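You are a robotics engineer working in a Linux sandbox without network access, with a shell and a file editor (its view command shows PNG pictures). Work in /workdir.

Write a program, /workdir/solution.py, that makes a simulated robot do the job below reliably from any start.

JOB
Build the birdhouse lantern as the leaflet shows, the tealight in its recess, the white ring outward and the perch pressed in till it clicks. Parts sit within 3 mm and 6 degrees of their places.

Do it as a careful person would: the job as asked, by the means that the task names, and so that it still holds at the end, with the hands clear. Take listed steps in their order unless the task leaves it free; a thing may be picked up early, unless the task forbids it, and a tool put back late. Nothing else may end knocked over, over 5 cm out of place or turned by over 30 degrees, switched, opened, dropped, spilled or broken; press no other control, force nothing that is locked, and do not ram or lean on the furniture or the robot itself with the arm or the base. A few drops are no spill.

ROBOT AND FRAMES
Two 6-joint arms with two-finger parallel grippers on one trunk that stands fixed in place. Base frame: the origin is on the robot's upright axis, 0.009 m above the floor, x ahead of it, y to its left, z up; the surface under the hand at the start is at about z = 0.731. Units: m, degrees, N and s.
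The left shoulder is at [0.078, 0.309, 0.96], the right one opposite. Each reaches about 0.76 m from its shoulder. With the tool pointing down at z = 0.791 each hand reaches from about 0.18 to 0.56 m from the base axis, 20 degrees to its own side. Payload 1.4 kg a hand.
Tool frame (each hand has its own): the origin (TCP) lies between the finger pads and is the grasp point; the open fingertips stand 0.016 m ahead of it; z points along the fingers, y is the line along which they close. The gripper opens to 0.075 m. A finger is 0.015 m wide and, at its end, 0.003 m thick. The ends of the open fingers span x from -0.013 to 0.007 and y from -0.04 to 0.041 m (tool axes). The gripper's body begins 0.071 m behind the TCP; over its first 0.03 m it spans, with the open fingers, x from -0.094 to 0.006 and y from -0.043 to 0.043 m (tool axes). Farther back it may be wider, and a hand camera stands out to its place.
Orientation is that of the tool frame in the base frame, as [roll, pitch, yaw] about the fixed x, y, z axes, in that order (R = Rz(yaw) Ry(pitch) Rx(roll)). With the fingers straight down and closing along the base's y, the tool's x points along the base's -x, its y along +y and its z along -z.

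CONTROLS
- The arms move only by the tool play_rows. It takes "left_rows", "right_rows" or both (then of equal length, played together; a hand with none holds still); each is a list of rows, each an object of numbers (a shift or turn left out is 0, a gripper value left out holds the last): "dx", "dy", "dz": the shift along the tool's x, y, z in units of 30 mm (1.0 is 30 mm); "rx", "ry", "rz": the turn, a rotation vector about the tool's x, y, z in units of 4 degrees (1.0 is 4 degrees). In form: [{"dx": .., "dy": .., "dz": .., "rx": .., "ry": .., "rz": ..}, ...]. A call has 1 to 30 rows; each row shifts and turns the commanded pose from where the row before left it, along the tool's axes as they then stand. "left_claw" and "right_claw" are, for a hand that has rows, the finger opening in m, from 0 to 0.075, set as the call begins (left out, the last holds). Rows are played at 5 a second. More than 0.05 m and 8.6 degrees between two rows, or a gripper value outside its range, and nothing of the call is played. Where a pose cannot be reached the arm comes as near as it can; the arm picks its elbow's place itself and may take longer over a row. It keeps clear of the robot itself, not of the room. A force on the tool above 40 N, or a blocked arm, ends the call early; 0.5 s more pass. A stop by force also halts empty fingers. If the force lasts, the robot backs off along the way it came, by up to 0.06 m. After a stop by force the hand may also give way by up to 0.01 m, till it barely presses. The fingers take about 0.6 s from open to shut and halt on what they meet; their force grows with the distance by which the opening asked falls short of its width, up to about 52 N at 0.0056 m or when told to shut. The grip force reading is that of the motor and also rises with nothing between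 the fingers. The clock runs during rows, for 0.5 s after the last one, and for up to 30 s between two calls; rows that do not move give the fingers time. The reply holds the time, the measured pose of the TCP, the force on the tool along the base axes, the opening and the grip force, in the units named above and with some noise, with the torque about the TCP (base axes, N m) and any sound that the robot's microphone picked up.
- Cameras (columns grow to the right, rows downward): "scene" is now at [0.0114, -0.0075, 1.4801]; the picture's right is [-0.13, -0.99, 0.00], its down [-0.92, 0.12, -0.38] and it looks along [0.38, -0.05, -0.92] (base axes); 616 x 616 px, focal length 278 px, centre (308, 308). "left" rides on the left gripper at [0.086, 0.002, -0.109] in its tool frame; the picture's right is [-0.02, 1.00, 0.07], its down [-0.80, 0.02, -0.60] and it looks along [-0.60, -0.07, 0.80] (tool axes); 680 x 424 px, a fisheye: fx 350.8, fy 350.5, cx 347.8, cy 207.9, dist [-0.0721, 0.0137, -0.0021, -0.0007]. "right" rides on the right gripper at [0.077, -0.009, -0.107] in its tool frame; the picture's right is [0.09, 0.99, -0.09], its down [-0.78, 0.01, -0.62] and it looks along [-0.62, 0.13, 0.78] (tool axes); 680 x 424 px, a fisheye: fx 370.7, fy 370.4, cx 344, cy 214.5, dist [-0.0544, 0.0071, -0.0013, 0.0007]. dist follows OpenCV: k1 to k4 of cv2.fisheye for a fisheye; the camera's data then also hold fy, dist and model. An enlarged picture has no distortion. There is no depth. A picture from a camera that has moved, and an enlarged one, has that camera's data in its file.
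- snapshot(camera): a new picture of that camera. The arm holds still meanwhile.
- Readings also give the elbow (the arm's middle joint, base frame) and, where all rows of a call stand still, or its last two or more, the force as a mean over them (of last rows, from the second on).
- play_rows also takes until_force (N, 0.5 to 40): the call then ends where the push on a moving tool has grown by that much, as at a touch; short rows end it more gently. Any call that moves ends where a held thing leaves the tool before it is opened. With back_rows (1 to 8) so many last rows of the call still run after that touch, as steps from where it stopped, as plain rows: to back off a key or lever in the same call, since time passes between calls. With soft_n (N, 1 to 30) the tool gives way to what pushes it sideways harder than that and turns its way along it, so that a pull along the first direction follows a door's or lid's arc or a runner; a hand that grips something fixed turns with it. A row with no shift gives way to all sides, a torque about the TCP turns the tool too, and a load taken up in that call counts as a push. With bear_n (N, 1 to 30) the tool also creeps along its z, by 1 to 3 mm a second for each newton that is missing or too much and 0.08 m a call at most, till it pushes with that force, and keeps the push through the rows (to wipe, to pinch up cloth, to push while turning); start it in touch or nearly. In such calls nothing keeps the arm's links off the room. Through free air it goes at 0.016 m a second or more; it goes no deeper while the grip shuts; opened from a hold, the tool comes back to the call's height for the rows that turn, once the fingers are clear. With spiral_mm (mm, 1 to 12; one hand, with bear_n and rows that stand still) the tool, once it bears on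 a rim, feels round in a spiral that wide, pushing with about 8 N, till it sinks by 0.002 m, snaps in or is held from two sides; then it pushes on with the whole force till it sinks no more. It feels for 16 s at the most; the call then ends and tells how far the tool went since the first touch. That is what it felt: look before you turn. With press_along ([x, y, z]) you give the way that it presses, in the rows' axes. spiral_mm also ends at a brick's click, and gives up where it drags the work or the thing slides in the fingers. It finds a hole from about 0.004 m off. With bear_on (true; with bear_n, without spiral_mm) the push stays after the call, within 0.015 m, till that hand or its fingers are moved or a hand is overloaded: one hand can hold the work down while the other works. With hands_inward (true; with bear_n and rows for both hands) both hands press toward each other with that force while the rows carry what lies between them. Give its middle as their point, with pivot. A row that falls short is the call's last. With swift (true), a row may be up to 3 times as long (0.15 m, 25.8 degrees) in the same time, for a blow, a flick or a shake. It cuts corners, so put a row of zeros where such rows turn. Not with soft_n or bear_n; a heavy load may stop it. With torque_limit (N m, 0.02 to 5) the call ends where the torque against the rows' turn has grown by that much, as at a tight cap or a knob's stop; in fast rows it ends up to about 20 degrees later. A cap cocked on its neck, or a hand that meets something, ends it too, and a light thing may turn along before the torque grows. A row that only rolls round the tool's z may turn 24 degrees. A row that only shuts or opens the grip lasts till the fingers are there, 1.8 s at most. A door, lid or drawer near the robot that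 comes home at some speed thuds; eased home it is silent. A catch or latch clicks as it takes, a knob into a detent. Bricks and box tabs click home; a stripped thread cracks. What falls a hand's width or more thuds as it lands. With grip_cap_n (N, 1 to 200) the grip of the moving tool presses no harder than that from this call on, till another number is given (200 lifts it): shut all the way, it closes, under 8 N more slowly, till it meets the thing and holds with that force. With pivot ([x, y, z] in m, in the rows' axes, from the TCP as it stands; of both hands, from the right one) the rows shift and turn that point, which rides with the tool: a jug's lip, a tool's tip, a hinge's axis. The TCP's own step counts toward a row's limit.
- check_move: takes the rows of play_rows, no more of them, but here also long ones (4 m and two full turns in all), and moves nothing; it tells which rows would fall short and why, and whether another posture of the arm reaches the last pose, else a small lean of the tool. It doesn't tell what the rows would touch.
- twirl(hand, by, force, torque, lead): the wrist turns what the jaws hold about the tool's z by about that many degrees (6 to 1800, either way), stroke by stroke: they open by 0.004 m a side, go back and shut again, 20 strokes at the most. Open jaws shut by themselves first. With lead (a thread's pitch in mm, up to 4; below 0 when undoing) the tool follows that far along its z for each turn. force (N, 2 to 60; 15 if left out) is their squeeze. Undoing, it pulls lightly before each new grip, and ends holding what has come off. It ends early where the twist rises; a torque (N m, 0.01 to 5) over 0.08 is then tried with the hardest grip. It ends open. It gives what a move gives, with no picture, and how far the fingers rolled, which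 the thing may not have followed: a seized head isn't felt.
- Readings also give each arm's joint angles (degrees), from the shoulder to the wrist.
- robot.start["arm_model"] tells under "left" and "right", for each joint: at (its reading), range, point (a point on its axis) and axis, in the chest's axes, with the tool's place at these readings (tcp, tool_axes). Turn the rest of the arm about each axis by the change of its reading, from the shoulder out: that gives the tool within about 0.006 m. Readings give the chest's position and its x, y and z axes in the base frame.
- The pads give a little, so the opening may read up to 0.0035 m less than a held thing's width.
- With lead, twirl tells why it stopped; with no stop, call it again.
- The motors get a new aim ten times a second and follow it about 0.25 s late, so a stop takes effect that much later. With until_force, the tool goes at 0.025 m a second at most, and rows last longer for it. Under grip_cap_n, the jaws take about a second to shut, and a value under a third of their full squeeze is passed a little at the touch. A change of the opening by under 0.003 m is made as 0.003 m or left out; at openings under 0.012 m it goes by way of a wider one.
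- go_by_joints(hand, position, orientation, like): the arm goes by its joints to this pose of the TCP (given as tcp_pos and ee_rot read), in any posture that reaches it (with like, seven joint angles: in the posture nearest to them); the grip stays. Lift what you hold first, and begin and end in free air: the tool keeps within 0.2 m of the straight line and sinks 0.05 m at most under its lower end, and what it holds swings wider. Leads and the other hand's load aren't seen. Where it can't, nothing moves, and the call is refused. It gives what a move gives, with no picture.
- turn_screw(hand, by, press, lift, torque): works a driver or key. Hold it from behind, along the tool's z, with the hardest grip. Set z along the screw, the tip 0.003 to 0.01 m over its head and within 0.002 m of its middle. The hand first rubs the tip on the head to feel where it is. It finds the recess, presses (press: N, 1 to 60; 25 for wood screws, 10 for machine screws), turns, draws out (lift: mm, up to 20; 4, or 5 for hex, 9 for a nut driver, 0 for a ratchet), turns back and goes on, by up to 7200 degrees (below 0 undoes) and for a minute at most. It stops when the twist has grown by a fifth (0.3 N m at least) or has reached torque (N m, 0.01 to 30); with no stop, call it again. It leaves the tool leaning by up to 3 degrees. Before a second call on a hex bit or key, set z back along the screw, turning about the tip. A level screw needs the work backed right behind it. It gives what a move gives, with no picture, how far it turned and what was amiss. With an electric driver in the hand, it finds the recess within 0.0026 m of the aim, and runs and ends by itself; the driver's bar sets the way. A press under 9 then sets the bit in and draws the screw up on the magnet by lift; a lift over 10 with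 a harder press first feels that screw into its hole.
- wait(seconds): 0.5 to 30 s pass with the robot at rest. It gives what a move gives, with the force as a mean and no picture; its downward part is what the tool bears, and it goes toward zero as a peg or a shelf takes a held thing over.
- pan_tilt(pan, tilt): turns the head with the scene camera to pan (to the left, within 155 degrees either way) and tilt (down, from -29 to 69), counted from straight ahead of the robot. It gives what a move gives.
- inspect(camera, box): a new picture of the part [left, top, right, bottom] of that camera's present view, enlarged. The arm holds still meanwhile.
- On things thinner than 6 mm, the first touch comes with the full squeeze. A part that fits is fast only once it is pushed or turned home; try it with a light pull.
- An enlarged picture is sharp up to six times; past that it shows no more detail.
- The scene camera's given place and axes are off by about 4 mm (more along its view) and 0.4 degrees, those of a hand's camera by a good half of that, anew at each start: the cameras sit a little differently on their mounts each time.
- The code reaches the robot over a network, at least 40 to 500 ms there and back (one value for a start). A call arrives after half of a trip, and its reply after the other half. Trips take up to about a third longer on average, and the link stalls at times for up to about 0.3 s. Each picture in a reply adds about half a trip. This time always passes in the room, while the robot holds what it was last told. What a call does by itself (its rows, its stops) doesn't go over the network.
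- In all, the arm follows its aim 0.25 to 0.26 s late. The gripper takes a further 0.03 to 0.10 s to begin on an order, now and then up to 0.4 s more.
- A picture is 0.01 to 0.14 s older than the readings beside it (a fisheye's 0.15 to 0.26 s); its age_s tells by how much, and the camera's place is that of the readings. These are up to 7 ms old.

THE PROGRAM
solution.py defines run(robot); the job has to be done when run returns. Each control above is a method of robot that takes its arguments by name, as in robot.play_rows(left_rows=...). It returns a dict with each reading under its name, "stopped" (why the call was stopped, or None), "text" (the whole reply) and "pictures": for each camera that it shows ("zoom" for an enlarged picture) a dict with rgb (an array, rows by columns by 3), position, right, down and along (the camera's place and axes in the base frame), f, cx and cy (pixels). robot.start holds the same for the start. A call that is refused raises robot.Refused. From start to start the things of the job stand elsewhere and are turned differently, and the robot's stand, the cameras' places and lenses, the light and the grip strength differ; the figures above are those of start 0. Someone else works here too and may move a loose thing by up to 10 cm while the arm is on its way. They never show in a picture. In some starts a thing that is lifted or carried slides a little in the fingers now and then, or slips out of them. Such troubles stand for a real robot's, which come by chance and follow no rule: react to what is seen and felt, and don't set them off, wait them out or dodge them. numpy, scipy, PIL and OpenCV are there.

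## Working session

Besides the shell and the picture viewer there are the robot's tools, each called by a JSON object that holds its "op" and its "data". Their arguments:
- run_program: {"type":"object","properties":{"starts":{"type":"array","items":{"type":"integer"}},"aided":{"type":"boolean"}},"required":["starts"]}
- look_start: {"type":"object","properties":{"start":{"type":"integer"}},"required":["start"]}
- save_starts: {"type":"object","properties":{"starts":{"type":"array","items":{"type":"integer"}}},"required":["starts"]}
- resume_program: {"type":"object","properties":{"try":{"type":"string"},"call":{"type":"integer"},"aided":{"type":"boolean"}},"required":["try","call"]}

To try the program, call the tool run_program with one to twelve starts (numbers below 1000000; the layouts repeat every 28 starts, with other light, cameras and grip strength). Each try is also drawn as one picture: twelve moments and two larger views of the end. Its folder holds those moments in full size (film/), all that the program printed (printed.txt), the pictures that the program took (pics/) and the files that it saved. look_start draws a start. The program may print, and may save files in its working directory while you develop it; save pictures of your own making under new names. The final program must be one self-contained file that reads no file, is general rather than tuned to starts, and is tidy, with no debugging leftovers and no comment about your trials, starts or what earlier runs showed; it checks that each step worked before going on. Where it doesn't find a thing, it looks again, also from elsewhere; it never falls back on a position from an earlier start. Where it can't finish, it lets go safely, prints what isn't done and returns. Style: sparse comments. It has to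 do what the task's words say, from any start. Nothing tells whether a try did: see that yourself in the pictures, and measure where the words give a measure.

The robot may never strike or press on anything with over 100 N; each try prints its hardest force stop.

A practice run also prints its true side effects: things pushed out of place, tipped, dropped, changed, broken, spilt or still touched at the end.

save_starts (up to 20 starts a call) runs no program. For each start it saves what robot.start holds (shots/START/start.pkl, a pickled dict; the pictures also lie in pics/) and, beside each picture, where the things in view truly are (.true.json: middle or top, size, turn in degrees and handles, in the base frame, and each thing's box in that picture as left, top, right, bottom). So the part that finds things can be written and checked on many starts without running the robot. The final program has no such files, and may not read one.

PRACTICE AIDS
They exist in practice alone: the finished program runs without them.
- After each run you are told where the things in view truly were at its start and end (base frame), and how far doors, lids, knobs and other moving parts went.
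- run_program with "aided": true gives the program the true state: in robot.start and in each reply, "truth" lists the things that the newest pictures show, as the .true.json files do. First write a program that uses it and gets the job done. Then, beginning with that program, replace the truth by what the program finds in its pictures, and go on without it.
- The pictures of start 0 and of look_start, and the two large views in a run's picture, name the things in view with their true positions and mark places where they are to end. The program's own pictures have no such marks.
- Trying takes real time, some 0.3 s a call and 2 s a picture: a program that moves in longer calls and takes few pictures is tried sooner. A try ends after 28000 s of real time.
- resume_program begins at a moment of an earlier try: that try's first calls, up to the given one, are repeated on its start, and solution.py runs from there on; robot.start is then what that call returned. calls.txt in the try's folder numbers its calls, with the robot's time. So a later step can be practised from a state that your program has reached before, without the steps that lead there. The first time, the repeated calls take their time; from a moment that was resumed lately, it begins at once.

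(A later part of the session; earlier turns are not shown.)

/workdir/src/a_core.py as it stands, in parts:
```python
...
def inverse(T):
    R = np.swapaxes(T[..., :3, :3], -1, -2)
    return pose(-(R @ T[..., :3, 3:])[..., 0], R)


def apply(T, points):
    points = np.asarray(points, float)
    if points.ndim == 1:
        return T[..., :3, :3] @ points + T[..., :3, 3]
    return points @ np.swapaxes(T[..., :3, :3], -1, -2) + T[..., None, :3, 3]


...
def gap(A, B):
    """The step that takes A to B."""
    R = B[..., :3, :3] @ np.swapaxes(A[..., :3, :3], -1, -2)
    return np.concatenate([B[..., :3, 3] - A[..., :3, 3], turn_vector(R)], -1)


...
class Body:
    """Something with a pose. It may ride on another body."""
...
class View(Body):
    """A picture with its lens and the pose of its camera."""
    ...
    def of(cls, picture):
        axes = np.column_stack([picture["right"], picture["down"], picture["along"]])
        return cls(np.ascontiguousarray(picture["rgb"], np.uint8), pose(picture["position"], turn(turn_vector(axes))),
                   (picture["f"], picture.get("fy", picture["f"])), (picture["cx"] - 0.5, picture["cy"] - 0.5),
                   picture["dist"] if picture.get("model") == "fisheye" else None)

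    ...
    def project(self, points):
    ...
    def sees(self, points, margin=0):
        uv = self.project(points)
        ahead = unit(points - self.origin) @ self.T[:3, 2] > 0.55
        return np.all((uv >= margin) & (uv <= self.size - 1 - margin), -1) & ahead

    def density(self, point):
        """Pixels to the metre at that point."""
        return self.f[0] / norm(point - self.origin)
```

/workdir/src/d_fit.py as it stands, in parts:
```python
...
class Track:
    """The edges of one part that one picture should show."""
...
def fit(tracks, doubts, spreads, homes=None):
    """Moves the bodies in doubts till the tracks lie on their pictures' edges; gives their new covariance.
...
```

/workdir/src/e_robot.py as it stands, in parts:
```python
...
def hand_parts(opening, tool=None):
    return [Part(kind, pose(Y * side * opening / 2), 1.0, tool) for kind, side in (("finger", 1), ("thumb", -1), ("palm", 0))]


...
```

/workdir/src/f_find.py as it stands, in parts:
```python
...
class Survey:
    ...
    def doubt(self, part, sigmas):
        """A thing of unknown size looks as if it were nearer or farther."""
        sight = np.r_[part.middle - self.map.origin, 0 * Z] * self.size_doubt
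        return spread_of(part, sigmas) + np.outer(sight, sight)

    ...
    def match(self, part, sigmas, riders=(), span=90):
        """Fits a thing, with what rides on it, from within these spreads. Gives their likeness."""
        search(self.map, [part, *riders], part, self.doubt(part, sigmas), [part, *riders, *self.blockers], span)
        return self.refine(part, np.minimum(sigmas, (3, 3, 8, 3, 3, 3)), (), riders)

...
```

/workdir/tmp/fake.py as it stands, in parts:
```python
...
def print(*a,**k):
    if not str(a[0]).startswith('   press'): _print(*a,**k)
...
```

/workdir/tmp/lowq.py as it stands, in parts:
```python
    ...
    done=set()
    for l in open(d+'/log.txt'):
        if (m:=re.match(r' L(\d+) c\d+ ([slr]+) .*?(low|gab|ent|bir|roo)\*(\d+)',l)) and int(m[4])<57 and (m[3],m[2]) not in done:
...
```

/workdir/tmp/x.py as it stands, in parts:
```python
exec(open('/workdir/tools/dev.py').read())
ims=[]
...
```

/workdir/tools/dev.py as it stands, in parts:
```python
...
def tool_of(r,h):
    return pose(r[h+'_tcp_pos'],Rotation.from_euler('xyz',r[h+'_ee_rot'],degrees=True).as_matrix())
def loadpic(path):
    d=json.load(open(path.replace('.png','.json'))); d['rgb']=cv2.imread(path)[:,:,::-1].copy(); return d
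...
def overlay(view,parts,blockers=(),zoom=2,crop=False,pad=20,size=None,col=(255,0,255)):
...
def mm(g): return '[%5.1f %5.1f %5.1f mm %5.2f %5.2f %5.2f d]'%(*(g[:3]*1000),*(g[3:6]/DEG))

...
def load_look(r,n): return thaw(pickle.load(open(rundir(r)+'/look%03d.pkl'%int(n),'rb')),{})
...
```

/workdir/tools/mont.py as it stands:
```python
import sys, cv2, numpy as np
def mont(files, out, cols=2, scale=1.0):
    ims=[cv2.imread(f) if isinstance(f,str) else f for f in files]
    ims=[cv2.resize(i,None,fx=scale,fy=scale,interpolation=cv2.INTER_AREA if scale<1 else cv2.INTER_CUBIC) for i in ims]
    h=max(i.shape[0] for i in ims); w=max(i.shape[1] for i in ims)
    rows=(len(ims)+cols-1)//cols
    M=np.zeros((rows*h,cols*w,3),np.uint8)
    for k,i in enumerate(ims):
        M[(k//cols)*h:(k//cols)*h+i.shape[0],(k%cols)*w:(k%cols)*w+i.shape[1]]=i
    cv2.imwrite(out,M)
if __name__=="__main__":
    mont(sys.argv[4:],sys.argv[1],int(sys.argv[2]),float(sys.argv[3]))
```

View /workdir/tmp/a.png

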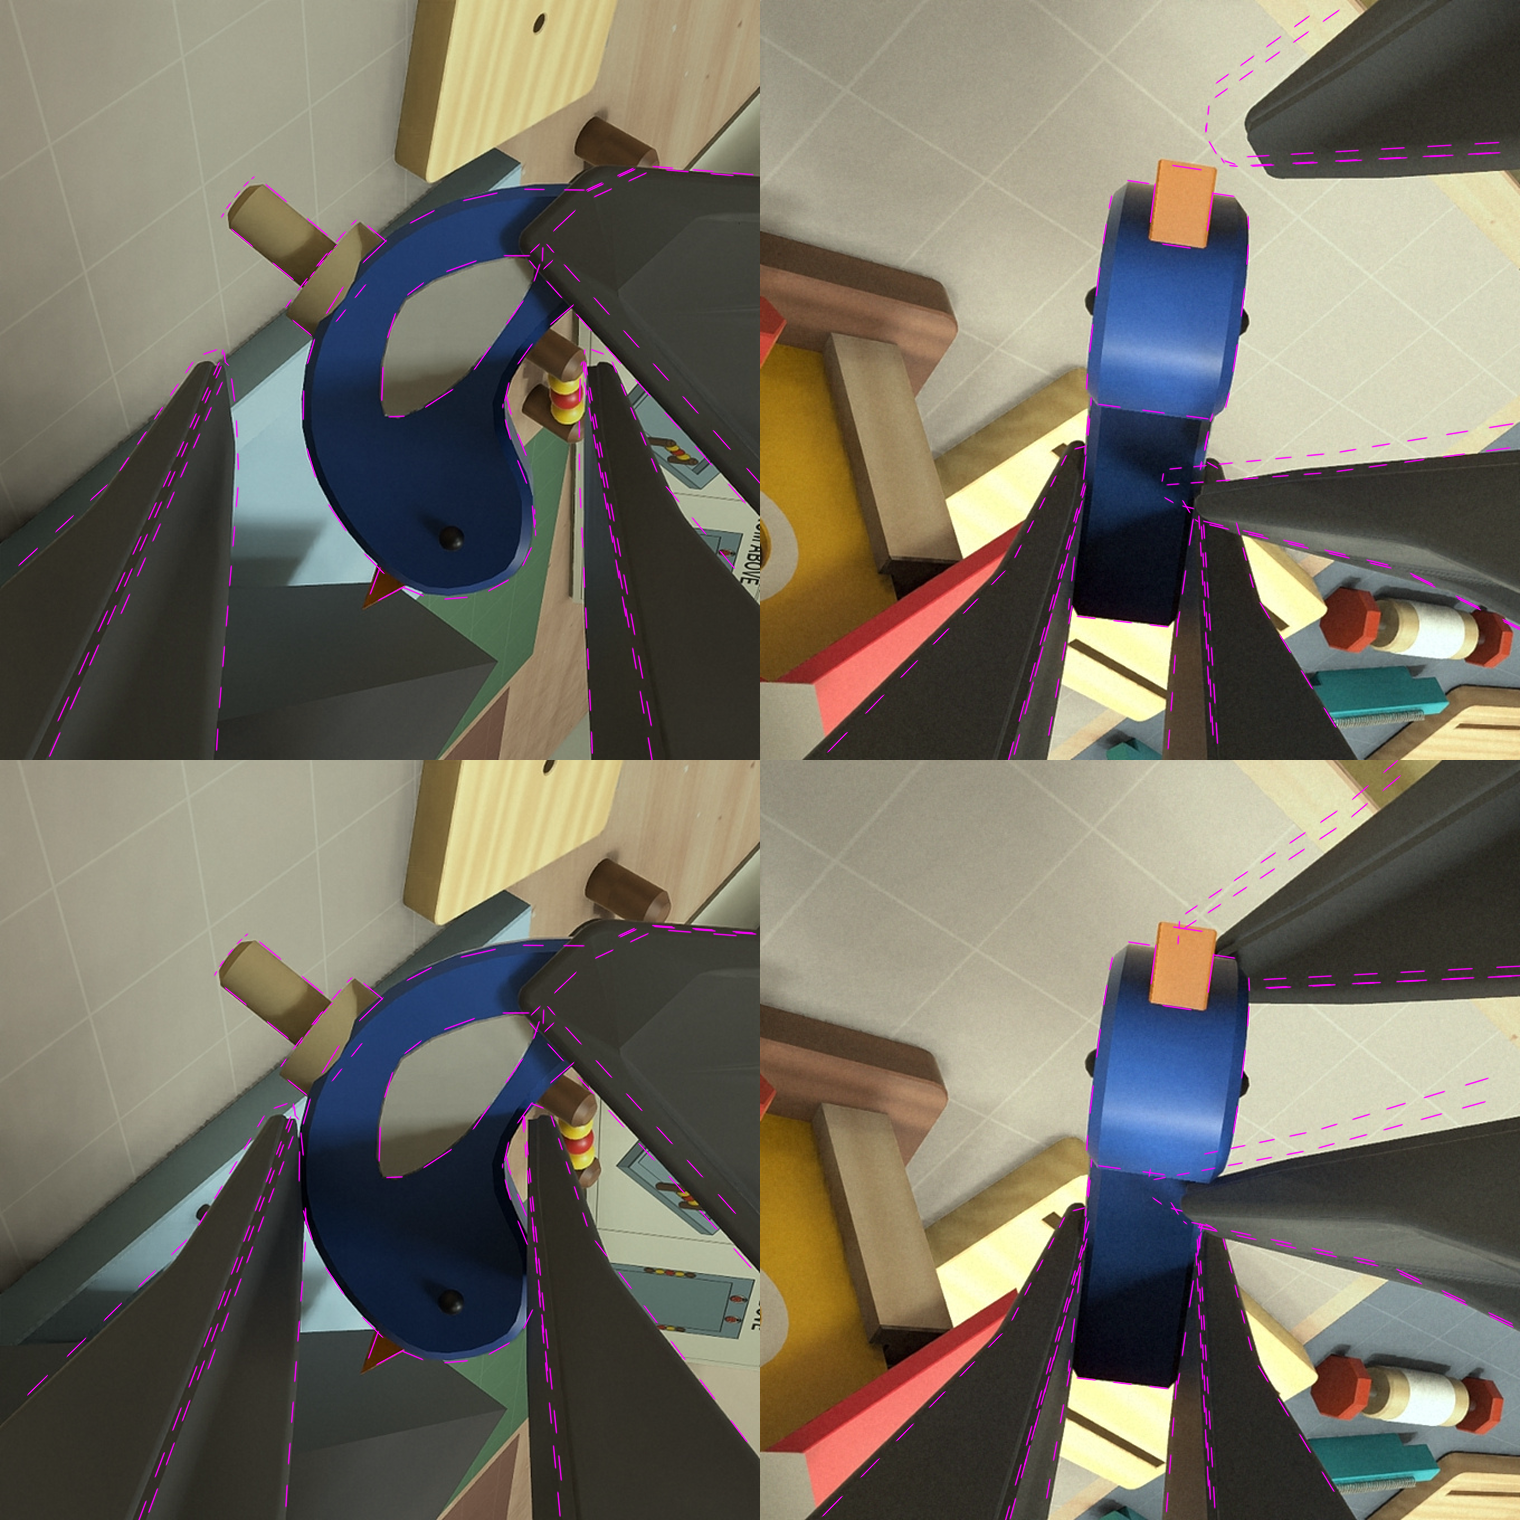

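```bash
cd /workdir && sed -n 75,214p src/e_robot.py; cat > tmp/tips.py <<'EOF'
exec(open('/workdir/tools/dev.py').read())
import re
ims=[]
for d in sorted(glob.glob('/workdir/runs/06[56]_start*')):
  for k,h in enumerate('lr'):
    for l in list(open(d+'/log.txt'))[::-1]:
        if (m:=re.match(r' L(\d+) c\d+ %s [a-z]{3}\d+\s*$'%h,l)):
            job,(views,*_)=load_look(d.split('/')[-1],m[1]); a=job.site.arms[k]; v=views[0]; hp=hand_parts(a.opening,a)[:2]
            tip=apply(a.T,np.array([0,a.opening/2,.012])); uv=v.project(tip); r=int(.011*v.density(tip))
            if v.sees(tip,r):
                im=overlay(v,hp,zoom=2); u,w=(uv*2).astype(int); im=cv2.resize(im[w-2*r:w+2*r,u-2*r:u+2*r],(220,220),interpolation=cv2.INTER_AREA)
                cv2.putText(im,d[-3:]+h,(2,14),0,.5,(0,255,0),1); ims.append(im); print(d[-3:]+h,mm(gap(np.eye(4),a.mount.seat))); break
mont(ims,'tmp/a.png',7)
EOF
python3 tmp/tips.py | paste - - -
```

```text
        loaded = np.tanh(levers[3:] / (0.02, 0.02, 0.008))
        remainder = np.c_[joints * np.r_[0.15, 0.1, 0.1, 0.8 - 0.6 * loaded ** 2] * DEG, np.eye(6, 3) * 5e-4]
        J = np.zeros((6, len(self.state)))
        J[:3, :3], J[:, 3], J[:3, 4] = np.eye(3), np.r_[np.cross(Z, out), Z], out
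        J[:, self.columns[hand]] = np.c_[joints, joints[:, 3:] * loaded, (joints * levers)[:, 1:5],
                                         remainder * self.kinship(hand, read)]
        return J

    def offset(self, hand, read):
        return self.rates(hand, read) @ self.state

    def expect(self, arms):
        """Moves on to a look from the arms' present postures and gives the joint doubt of their poses."""
        for arm in arms:
            kin, local = self.kinship(arm.hand, arm.read), self.columns[arm.hand][13:]
            self.state[local] *= kin
            self.covariance[local] *= kin
            self.covariance[:, local] *= kin
            self.covariance[local, local] += 1 - 0.7 * kin ** 2
            self.anchors[arm.hand] = joints_of(arm.hand, arm.read)[0]
        J = np.vstack([self.rates(arm.hand, arm.read) for arm in arms])
        return J @ self.covariance @ J.T

    def learn(self, arms, before, after):
        """Takes in the poses that a look gave the arms, and how it narrowed their doubt."""
        J = np.vstack([self.rates(arm.hand, arm.read) for arm in arms])
        gain = self.covariance @ J.T @ np.linalg.inv(before)
        self.state += gain @ (np.concatenate([gap(arm.read, arm.T) for arm in arms]) - J @ self.state)
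        narrowed = self.covariance - gain @ (before - after) @ gain.T
        self.covariance = (narrowed + narrowed.T) / 2

    def take_scale(self):
        """The factor by which the scene camera's world has to grow; it then counts as done."""
        factor, self.state[4] = 1 / (1 + self.state[4]), 0
        return factor


class Arm(Body):
    """One arm. Its pose is the true one of its tool, as far as that is known."""

    def __init__(self, hand, robot, errors):
        super().__init__(np.eye(4))
        self.hand, self.robot, self.errors = hand, robot, errors
        self.load, self.other, self.squeezing = None, None, False
        self.note(robot.start)
        self.aim, self.mount = self.read, Body(np.eye(4), self)
        self.lens = self.mounted(robot.start["pictures"][hand])

    def note(self, reply):
        angles = reply[self.hand + "_ee_rot"]
        self.read = pose(reply[self.hand + "_tcp_pos"], Rotation.from_euler("xyz", angles, degrees=True).as_matrix())
        self.opening, self.force = reply[self.hand + "_grip_width"], np.array(reply[self.hand + "_wrist_force"])
        self.reckon()

    def reckon(self):
        self.seat = nudged(self.read, self.errors.offset(self.hand, self.read))

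    def at(self, T):
        double = copy.copy(self)
        double.seat = T
        return double

    def setting(self, T):
        """The reading at which the tool truly is at T."""
        read = T
        for _ in range(3):
            read = nudged(T, -self.errors.offset(self.hand, read))
        return read

    def mounted(self, picture):
        view = View.of(picture)
        view.seat, view.parent = inverse(self.read) @ view.seat, self.mount
        return view

    def backlash(self):
        """How far a touch may move the tool within the play of its wrist, as a covariance."""
        moves = joint_moves(self.hand, self.read)[3:] * DEG
        return moves.T @ moves

    def hides(self, points, eye):
        middles, radii = limb_balls(self.hand, self.T)
        rays = unit(points - eye)
        along = np.clip(rays @ (middles - eye).T, 0.03, norm(points - eye)[:, None])
        hidden = (norm(eye + along[..., None] * rays[:, None] - middles) < radii).any(1)
        for part in hand_parts(self.opening, self):
            hidden[~hidden] = part.hides(points[~hidden], eye + 0.02 * rays[~hidden])
        return hidden

    def distance(self, points):
        middles, radii = limb_balls(self.hand, self.T)
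        limbs = (norm(points[..., None, :] - middles) - radii).min(-1)
        return np.min([limbs] + [part.distance(points) for part in hand_parts(self.opening, self)], 0)

    def rows(self, aims):
        poses = np.array([self.aim, *aims])
        steps = inverse(poses[:-1]) @ poses[1:]
        return [dict(zip(("dx", "dy", "dz", "rx", "ry", "rz"), map(float, row)))
                for row in np.c_[steps[:, :3, 3] / 0.03, turn_vector(steps[:, :3, :3]) / (4 * DEG)]]

    def play(self, *paths, **options):
        """Sends the commanded pose along a path, and that of the other arm along a second. Gives the last reply."""
        arms = (self, self.other)
        for first in range(0, len(paths[0]), 30):
            legs = {arm: path[first:first + 30] for arm, path in zip(arms, paths)}
            reply = self.robot.play_rows(**{arm.hand + "_rows": arm.rows(leg) for arm, leg in legs.items()}, **options)
            cut = reply["stopped"] or "out of reach" in reply["text"]
            for arm in arms:
                arm.note(reply)
                if arm in legs:
                    arm.aim = arm.read if cut else legs[arm][-1]
            for arm in arms:
                if arm.load and (arm.opening < 0.001 or arm is self and "left the tool" in str(reply["stopped"])):
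                    kind = arm.load.kind
                    arm.load.lose(fall=1.0)
                    raise Trouble(f"the {kind} slipped out of the fingers")
            if cut:
                break
        return reply

    def move(self, T, stride=0.02, **options):
        """Takes the tool straight to T."""
        step = gap(self.read, self.setting(T))
        count = int(max(norm(step[:3]) / stride, norm(step[3:]) / (5 * DEG))) + 1
        return self.play(nudged(self.aim, np.r_[1:count + 1, count][:, None] / count * step), **options)

    def steer(self, T, points=((0, 0, 0),), within=0.0008, tries=3):
        """Moves to T and works against the joints' friction till these points of the tool are in place."""
        for _ in range(tries):
            if self.move(T)["stopped"]:
                raise Trouble(f"the {self.hand} hand met something")
            if norm((apply(self.T, points) - apply(T, points)) * (1, 1, 0.5)).max() < within:
                break

    def ease(self, *ways):
        """Rocks the tool a little along each of these directions."""
        self.play([shifted(self.aim, way * reach) for way in ways for reach in (0.002, -0.002, 0.0012, -0.0006, 0)])

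    def grip(self, opening, force=200):
        self.squeezing = opening == 0
        return self.play([self.aim] * 2, **{self.hand + "_claw": float(np.clip(opening, 0, WIDE_OPEN))}, grip_cap_n=force)
267l [-0.5 1.7 -3.4 | 0.0 -0.0 0.1]	267r [2.2 -0.3 -3.2 | 0.1 0.0 0.1]	270l [-1.3 -2.2 -0.9 | -0.2 -0.1 0.1]
270r [-1.8 0.8 -0.3 | 0.3 0.0 -0.1]	273l [2.1 0.3 -4.1 | -0.1 -0.1 0.1]	273r [1.2 -2.4 -2.4 | 0.1 -0.0 -0.1]
276l [-0.3 0.5 -2.8 | -0.3 0.0 -0.0]	276r [3.5 -2.2 -4.6 | 0.2 0.0 0.2]	295l [1.6 0.3 -2.0 | 0.0 0.1 -0.1]
295r [1.0 1.7 -3.5 | 0.1 0.1 -0.1]	298l [1.1 -2.4 -1.7 | 0.0 -0.0 0.1]	298r [0.9 -2.7 -5.5 | 0.1 -0.1 -0.2]
314l [-3.0 -2.3 0.9 | -0.2 0.0 0.2]	314r [3.3 -1.5 -4.9 | 0.2 0.1 -0.1]	319l [-0.9 1.0 -2.8 | -0.1 -0.1 0.3]
319r [-1.0 -0.0 -3.3 | -0.0 -0.2 -0.2]	323l [3.0 1.1 -4.9 | 0.0 -0.1 0.1]	323r [1.5 0.5 -4.5 | -0.3 0.4 -0.2]
325l [0.5 0.3 -0.1 | -0.2 -0.0 -0.2]	325r [-1.2 -1.2 0.3 | -0.0 0.0 0.1]	326l [0.2 -3.3 0.7 | -0.1 -0.0 0.2]
326r [0.8 -1.2 -4.9 | 0.2 0.0 -0.1]	329l [-0.4 -0.9 -1.7 | -0.1 0.1 -0.0]	329r [-0.1 -0.1 -4.4 | -0.0 -0.0 -0.0]
332l [0.1 0.3 -1.1 | -0.4 0.1 0.1]	332r [-2.8 0.1 -0.5 | -0.1 0.1 -0.2]	
```

View /workdir/tmp/a.png

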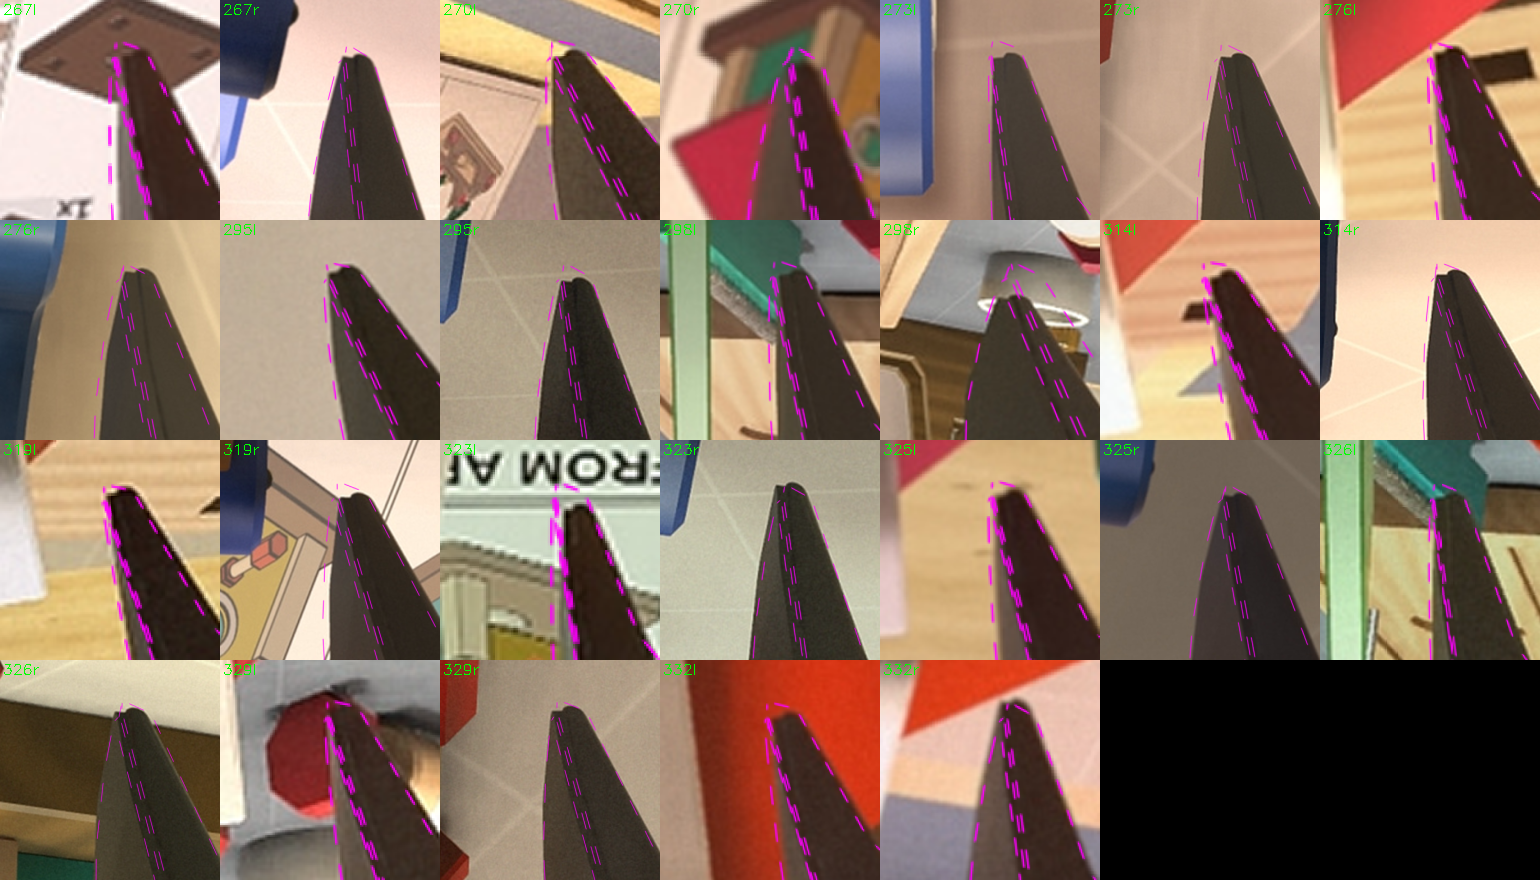

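```bash
cd /workdir && cat exp/drops.py; sed -n 1,22p runs/066_start323/calls.txt | cut -c1-70 | tail -13; ls runs/066_start323/pics/*.png | sed -n 10,15p; cat > tmp/calh.py <<'EOF'
exec(open('/workdir/tools/dev.py').read())
def calib_views(d):
    tr=pickle.load(open(d+'/trace.pkl','rb')); calls=sorted(tr); pics=sorted(glob.glob(d+'/pics/*.png'))[10:14]
    cs=[c for c in calls if c>7 and c+1 not in tr and c-1 not in tr][:4]; out={}
    for c,p,h in zip(cs,pics,('left','left','right','right')):
        v=View.of(loadpic(p)); m=out.setdefault(h,(Body(np.eye(4)),[]))[0]
        out[h][1].append((View(np.uint8(np.sqrt(v.rgb*255.)),inverse(tool_of(tr[c],h))@v.seat,v.f,v.centre,None,m),tr[c][h+'_grip_width']))
    return out
def calib0(m,L):
    ts=[Track(v,p,[p]) for v,o in L for p in hand_parts(o)[:2]]
    fit(ts,{m:m.doubt([2,2,3,.25,.25,.25],L[0][0].T)},(2,2,1.5,1,.6,.3,.2)); return ts
if __name__=='__main__':
    ims=[]
    for d,h in (('066_start323','left'),('065_start298','right'),('066_start325','right')):
        m,L=calib_views('runs/'+d)[h]; ts=calib0(m,L); print(mm(gap(np.eye(4),m.seat)),[round(t.support,2) for t in ts])
        ims+=[overlay(v,hand_parts(o)[:2],size=520) for v,o in L]
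    mont(ims[::2]+ims[1::2],'tmp/a.png',3)
EOF
python3 tmp/calh.py
```

```text
# practice of recoveries: lets go of a part half way along a carry
DROPS={11:['low wall','bird'],17:['post','roof'],25:['entrance wall','bird'],26:['tealight','gable wall'],4:['post','low wall'],5:['tealight','perch','bird']}
def which(robot):
    key=lambda s:np.r_[s['left_tcp_pos'][:2],s['right_tcp_pos'][:2],s['head pan, tilt'][0]/100]
    return int(np.argmin([norm(key(robot.start)-key(pickle.load(open(f'/workdir/shots/{n}/start.pkl','rb')))) for n in range(28)]))
def inject(todo):
    def travel(s,arm,T,old=Job.travel):
        if arm.load and arm.load.kind in todo:
            todo.remove(arm.load.kind); path=s.planner.route(arm,T); arm.play(path[:len(path)//2+1])
            print('DROP c%d'%LOG['calls'],arm.load.kind,(arm.load.middle*1000).round())
            load,arm.load=arm.load,None; arm.grip(arm.opening+0.008); arm.grip(0); arm.load=load; arm.play([arm.aim])
        old(s,arm,T)
    Job.travel=travel
def run(robot,old=run):
    inject(list(DROPS.get(which(robot),[]))); old(robot)
10 26.4 s play_rows
11 26.5 s inspect
12 27.9 s play_rows
13 27.9 s inspect
14 29.4 s play_rows
15 29.4 s inspect
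16 30.9 s play_rows
17 30.9 s inspect
18 39.8 s play_rows
19 40.9 s play_rows
20 47.1 s play_rows
21 48.1 s play_rows
22 48.2 s inspect
runs/066_start323/pics/010_zoom.png
runs/066_start323/pics/013_zoom.png
runs/066_start323/pics/015_zoom.png
runs/066_start323/pics/017_zoom.png
runs/066_start323/pics/019_zoom.png
runs/066_start323/pics/026_zoom.png
[3.0 1.1 -4.9 | 0.0 -0.1 0.1] [np.float64(0.59), np.float64(0.4), np.float64(0.39), np.float64(0.37)]
[0.9 -2.8 -5.5 | 0.1 -0.1 -0.2] [np.float64(0.41), np.float64(0.6), np.float64(0.36), np.float64(0.36)]
[-1.2 -1.2 0.3 | -0.0 0.0 0.1] [np.float64(0.41), np.float64(0.54), np.float64(0.31), np.float64(0.32)]
```

View /workdir/tmp/a.png

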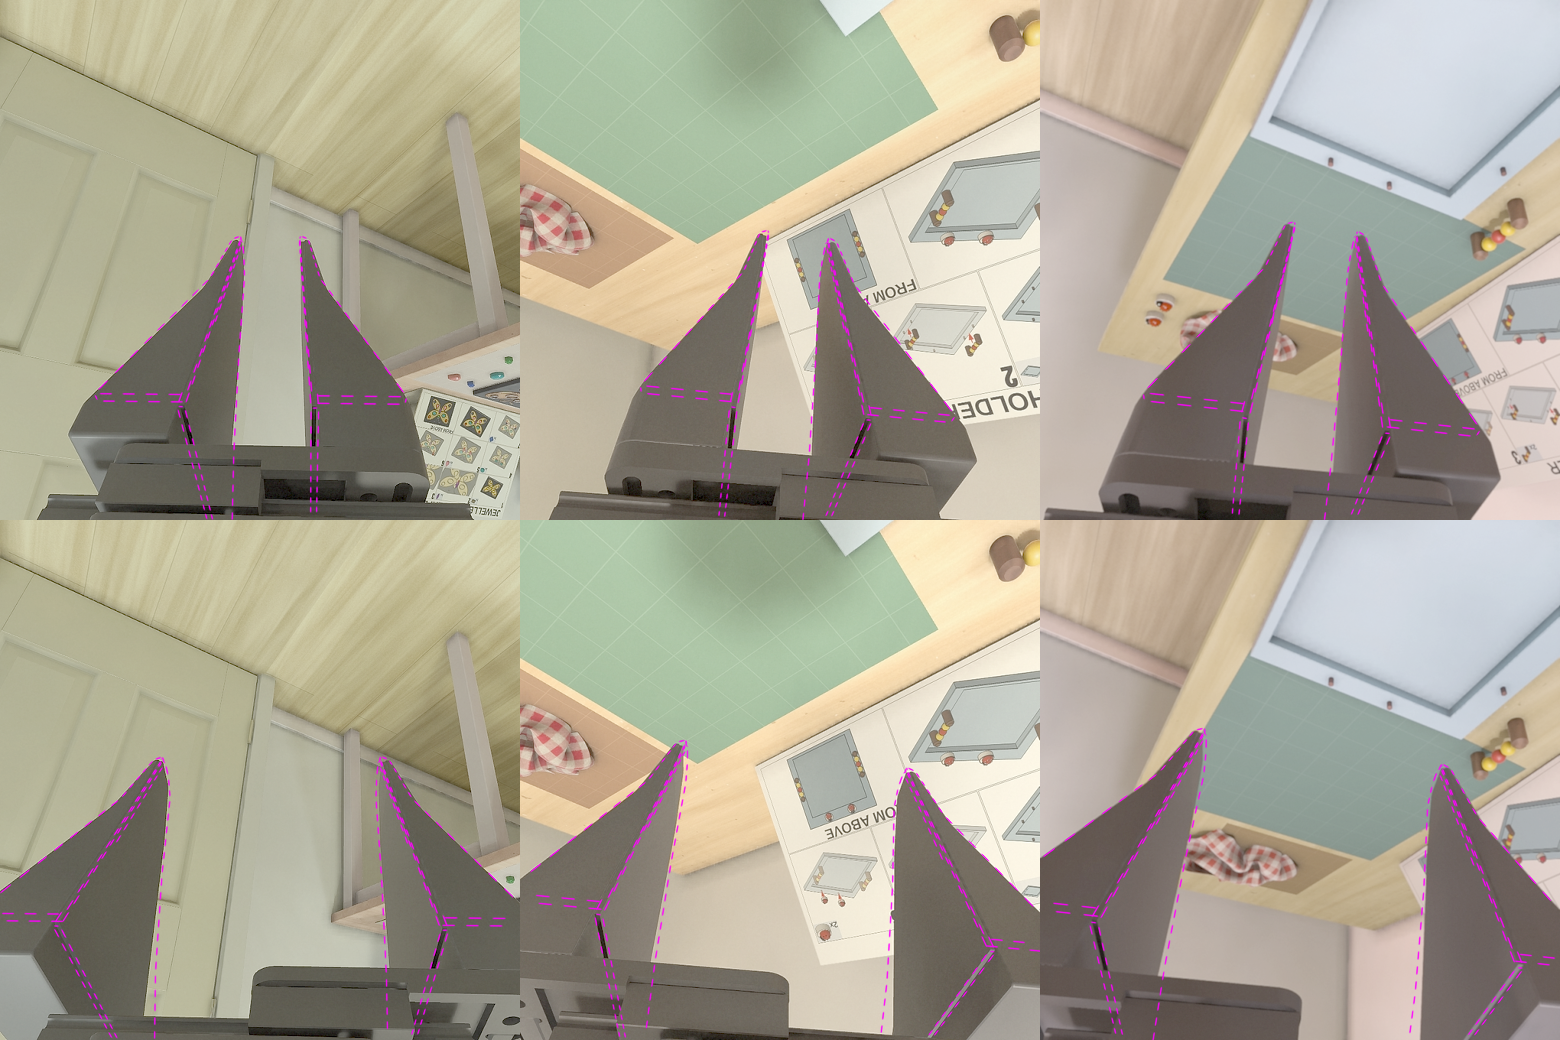

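```bash
cd /workdir && for f in $(grep -lE '^DROP|slipped out' runs/*/log.txt); do echo "${f:5:12} $(grep -E '^DROP|slipped out|UNDONE' $f | sed -E 's/Setback: the //; s/ slipped out of the fingers/ S/; s/ c[0-9]+//; s/\[ *[-0-9][^]]*\]//' | tr '\n' ';')"; done; for f in $(grep -lE 'HUNT.*wall.*lean (8|9)' runs/*/log.txt); do echo == $f; grep -E -A9 'HUNT.*wall.*lean (8|9)' $f | grep -E 'HUNT|PLAN|grip|Setb' | cut -c1-150 | head -12; done
```

```text
035_start14/ TROUBLE the perch S;UNDONE ['perch', 'roof', 'bird'];
039_start12/ perch S;UNDONE ['perch', 'roof', 'bird'];
039_start13/ low wall S;low wall S;UNDONE ['low wall', 'entrance wall', 'gable wall', 'perch', 'roof', 'bird'];
039_start7/l perch S;UNDONE ['perch', 'roof', 'bird'];
040_start11/ perch S;UNDONE ['bird'];
042_start11/ DROP low wall ;low wall S;UNDONE ['low wall', 'entrance wall', 'gable wall', 'perch', 'roof', 'bird'];
042_start17/ DROP post ;post S;UNDONE ['post', 'low wall', 'entrance wall', 'gable wall', 'perch', 'roof', 'bird'];
042_start25/ DROP entrance wall ;entrance wall S;DROP bird ;bird S;UNDONE ['bird'];
042_start4/l DROP post ;post S;UNDONE ['post', 'low wall', 'entrance wall', 'gable wall', 'perch', 'roof', 'bird'];
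042_start5/l DROP tealight ;tealight S;UNDONE ['tealight', 'post', 'low wall', 'entrance wall', 'gable wall', 'perch', 'roof', 'bird'];
047_start41/ perch S;UNDONE ['perch', 'roof', 'bird'];
059_start75/ perch S;UNDONE [];
060_start58/ roof S;UNDONE [];
062_start207 roof S;UNDONE [];
065_start295 roof S;UNDONE [];
065_start298 post S;UNDONE [];
066_start323 roof S;UNDONE ['bird'];
== runs/042_start11/log.txt
HUNT c491 low wall / 19 95 None [ 390. -299.  723.] lean 90  1s
PLAN c491 t1192 cpu259 low wall 1.1 right [[-13.0, 0.0, 69.0]] pitch 30 30 skew 0/0 slide 0 [48.  0.] 
  grip c502 3.2 mm 55.0 N
```

```bash
cd /workdir && sed -n 1,94p src/b_shape.py; cat > tmp/x.py <<'EOF'
__name__='x'; exec(open('/workdir/tmp/calh.py').read())
m,L=calib_views('runs/066_start325')['right']; calib0(m,L); ims=[]
for v,o in L:
  for s in (-1,1):
    u,w=v.project(np.array([0,s*(o/2+.002),0.])).astype(int); r=int(.02*v.density(Z*0)); ims.append(cv2.resize(v.rgb[w-r:w+r,u-r:u+r,::-1],(390,390),interpolation=cv2.INTER_CUBIC))
print(v.size); mont(ims,'tmp/a.png',4)
EOF
python3 tmp/x.py
```

```text
# ---------------------------------------------------------------- solids

def oblong(a, b, radius=0.0, centre=(0, 0)):
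    signs = np.array([(1, 1), (-1, 1), (-1, -1), (1, -1)])
    arc = np.linspace(0, np.pi / 2, 5 if radius else 1)
    return np.array([sign * (np.array([a, b]) / 2 - radius) + centre
                     + radius * np.array([np.cos(t + k * np.pi / 2), np.sin(t + k * np.pi / 2)])
                     for k, sign in enumerate(signs) for t in arc])


def ring(diameter, centre=(0, 0), sides=24):
    t = np.arange(sides) * 2 * np.pi / sides
    return np.c_[np.cos(t), np.sin(t)] * diameter / 2 + centre


class Prism:
    """An outline (mm, anticlockwise) drawn out from low to high along the third of its axes."""

    def __init__(self, outline, low, high, colour=None, axes=np.eye(3)):
        self.outline, self.axes, self.colour = np.asarray(outline, float) / 1000, np.asarray(axes, float), colour
        self.low = np.r_[self.outline.min(0), low / 1000]
        self.high = np.r_[self.outline.max(0), high / 1000]
        self.cell = max((self.high - self.low)[:2].max() / 700, 5e-5)
        cells = (self.outline - self.low[:2]) / self.cell + 2
        mask = np.zeros(np.ceil(cells.max(0)[::-1] + 3).astype(int), np.uint8)
        cv2.fillPoly(mask, [np.round(cells * 16).astype(np.int32)], 1, shift=4)
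        inner, outer = (cv2.distanceTransform(m, cv2.DIST_L2, 5) for m in (mask, 1 - mask))
        self.field = np.where(mask, 1 - inner, outer) * np.float32(self.cell)
        self.slender = mask.mean() < 0.2

    def distance(self, points, endless=False):
        p = points @ self.axes.T
        near = np.clip(p[..., :2], self.low[:2], self.high[:2])
        i = ((near - self.low[:2]) / self.cell + 2.5).astype(int)
        flat, beyond = self.field[i[..., 1], i[..., 0]], norm(p[..., :2] - near)
        flat = np.where(beyond > 0, np.hypot(np.maximum(flat, 0), beyond), flat)
        along = np.maximum(self.low[2] - p[..., 2], p[..., 2] - self.high[2]) - endless
        return np.minimum(np.maximum(flat, along), 0) + np.hypot(np.maximum(flat, 0), np.maximum(along, 0))

    def chords(self, start, step):
        """Where the lines start + t * step enter and leave the prism's box, for t in 0..1."""
        o, d = start @ self.axes.T, step @ self.axes.T
        d = np.where(abs(d) < 1e-9, 1e-9, d)
        a, b = (self.low - o) / d, (self.high - o) / d
        return np.maximum(np.minimum(a, b).max(-1), 0), np.minimum(np.maximum(a, b).min(-1), 1)

    def edges(self, hollow=False, piece=0.005):
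        """Short pieces of the edges: middle, half length as a vector, and both faces' normals."""
        corners = np.c_[self.outline, np.zeros(len(self.outline))]
        sides = np.roll(corners, -1, 0) - corners
        normals = unit(np.cross(sides, Z)) * (-1 if hollow else 1)
        lines = []
        for k, (p, side, n) in enumerate(zip(corners, sides, normals)):
            lines += [(p + Z * self.low[2], side, n, -Z), (p + Z * self.high[2], side, n, Z),
                      (p + Z * self.low[2], Z * (self.high[2] - self.low[2]), n, normals[k - 1])]
        pieces = []
        for p, side, a, b in lines:
            count = max(1, round(norm(side) / piece))
            pieces += [(p + side * (k + 0.5) / count, side / count / 2, a, b) for k in range(count)]
        return np.array(pieces) @ self.axes


class Shape:
    """Prisms joined together, less those that are cut out of them."""

    def __init__(self, solids, cuts=()):
        self.solids, self.cuts = solids, cuts
        groups = [p.edges() for p in solids] + [p.edges(hollow=True) for p in cuts]
        colours = np.repeat([str(p.colour) for p in (*solids, *cuts)], [len(g) for g in groups])
        edges = np.concatenate(groups)
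        keep = abs(self.distance(edges[:, 0])) < 4e-4
        self.edges, self.colours = edges[keep], colours[keep]
        ends = np.concatenate([self.edges[:, 0] + sign * self.edges[:, 1] for sign in (1, -1)])
        self.low, self.high = ends.min(0), ends.max(0)
        self.corners = np.array(list(itertools.product(*zip(self.low, self.high))))
        self.points = ends[np.unique(np.round(ends / 0.008), axis=0, return_index=True)[1]]

    def bulk(self):
        """Points on the edges and throughout the space between them."""
        lattice = grid(*(np.arange(low + 0.002, high, 0.018) for low, high in zip(self.low, self.high)))
        return np.r_[self.points, lattice[Delaunay(self.edges[:, 0]).find_simplex(lattice) >= 0]]

    def distance(self, points):
        d = np.min([p.distance(points) for p in self.solids], 0)
        return np.max([d] + [-p.distance(points, p.low[2] == self.solids[0].low[2]) for p in self.cuts], 0)

    def hides(self, points, eye):
        hidden = np.zeros(len(points), bool)
        for prism in self.solids:
            enter, leave = prism.chords(points, eye - points)
            k = np.flatnonzero((leave > enter) & ~hidden)
[680 680]
```

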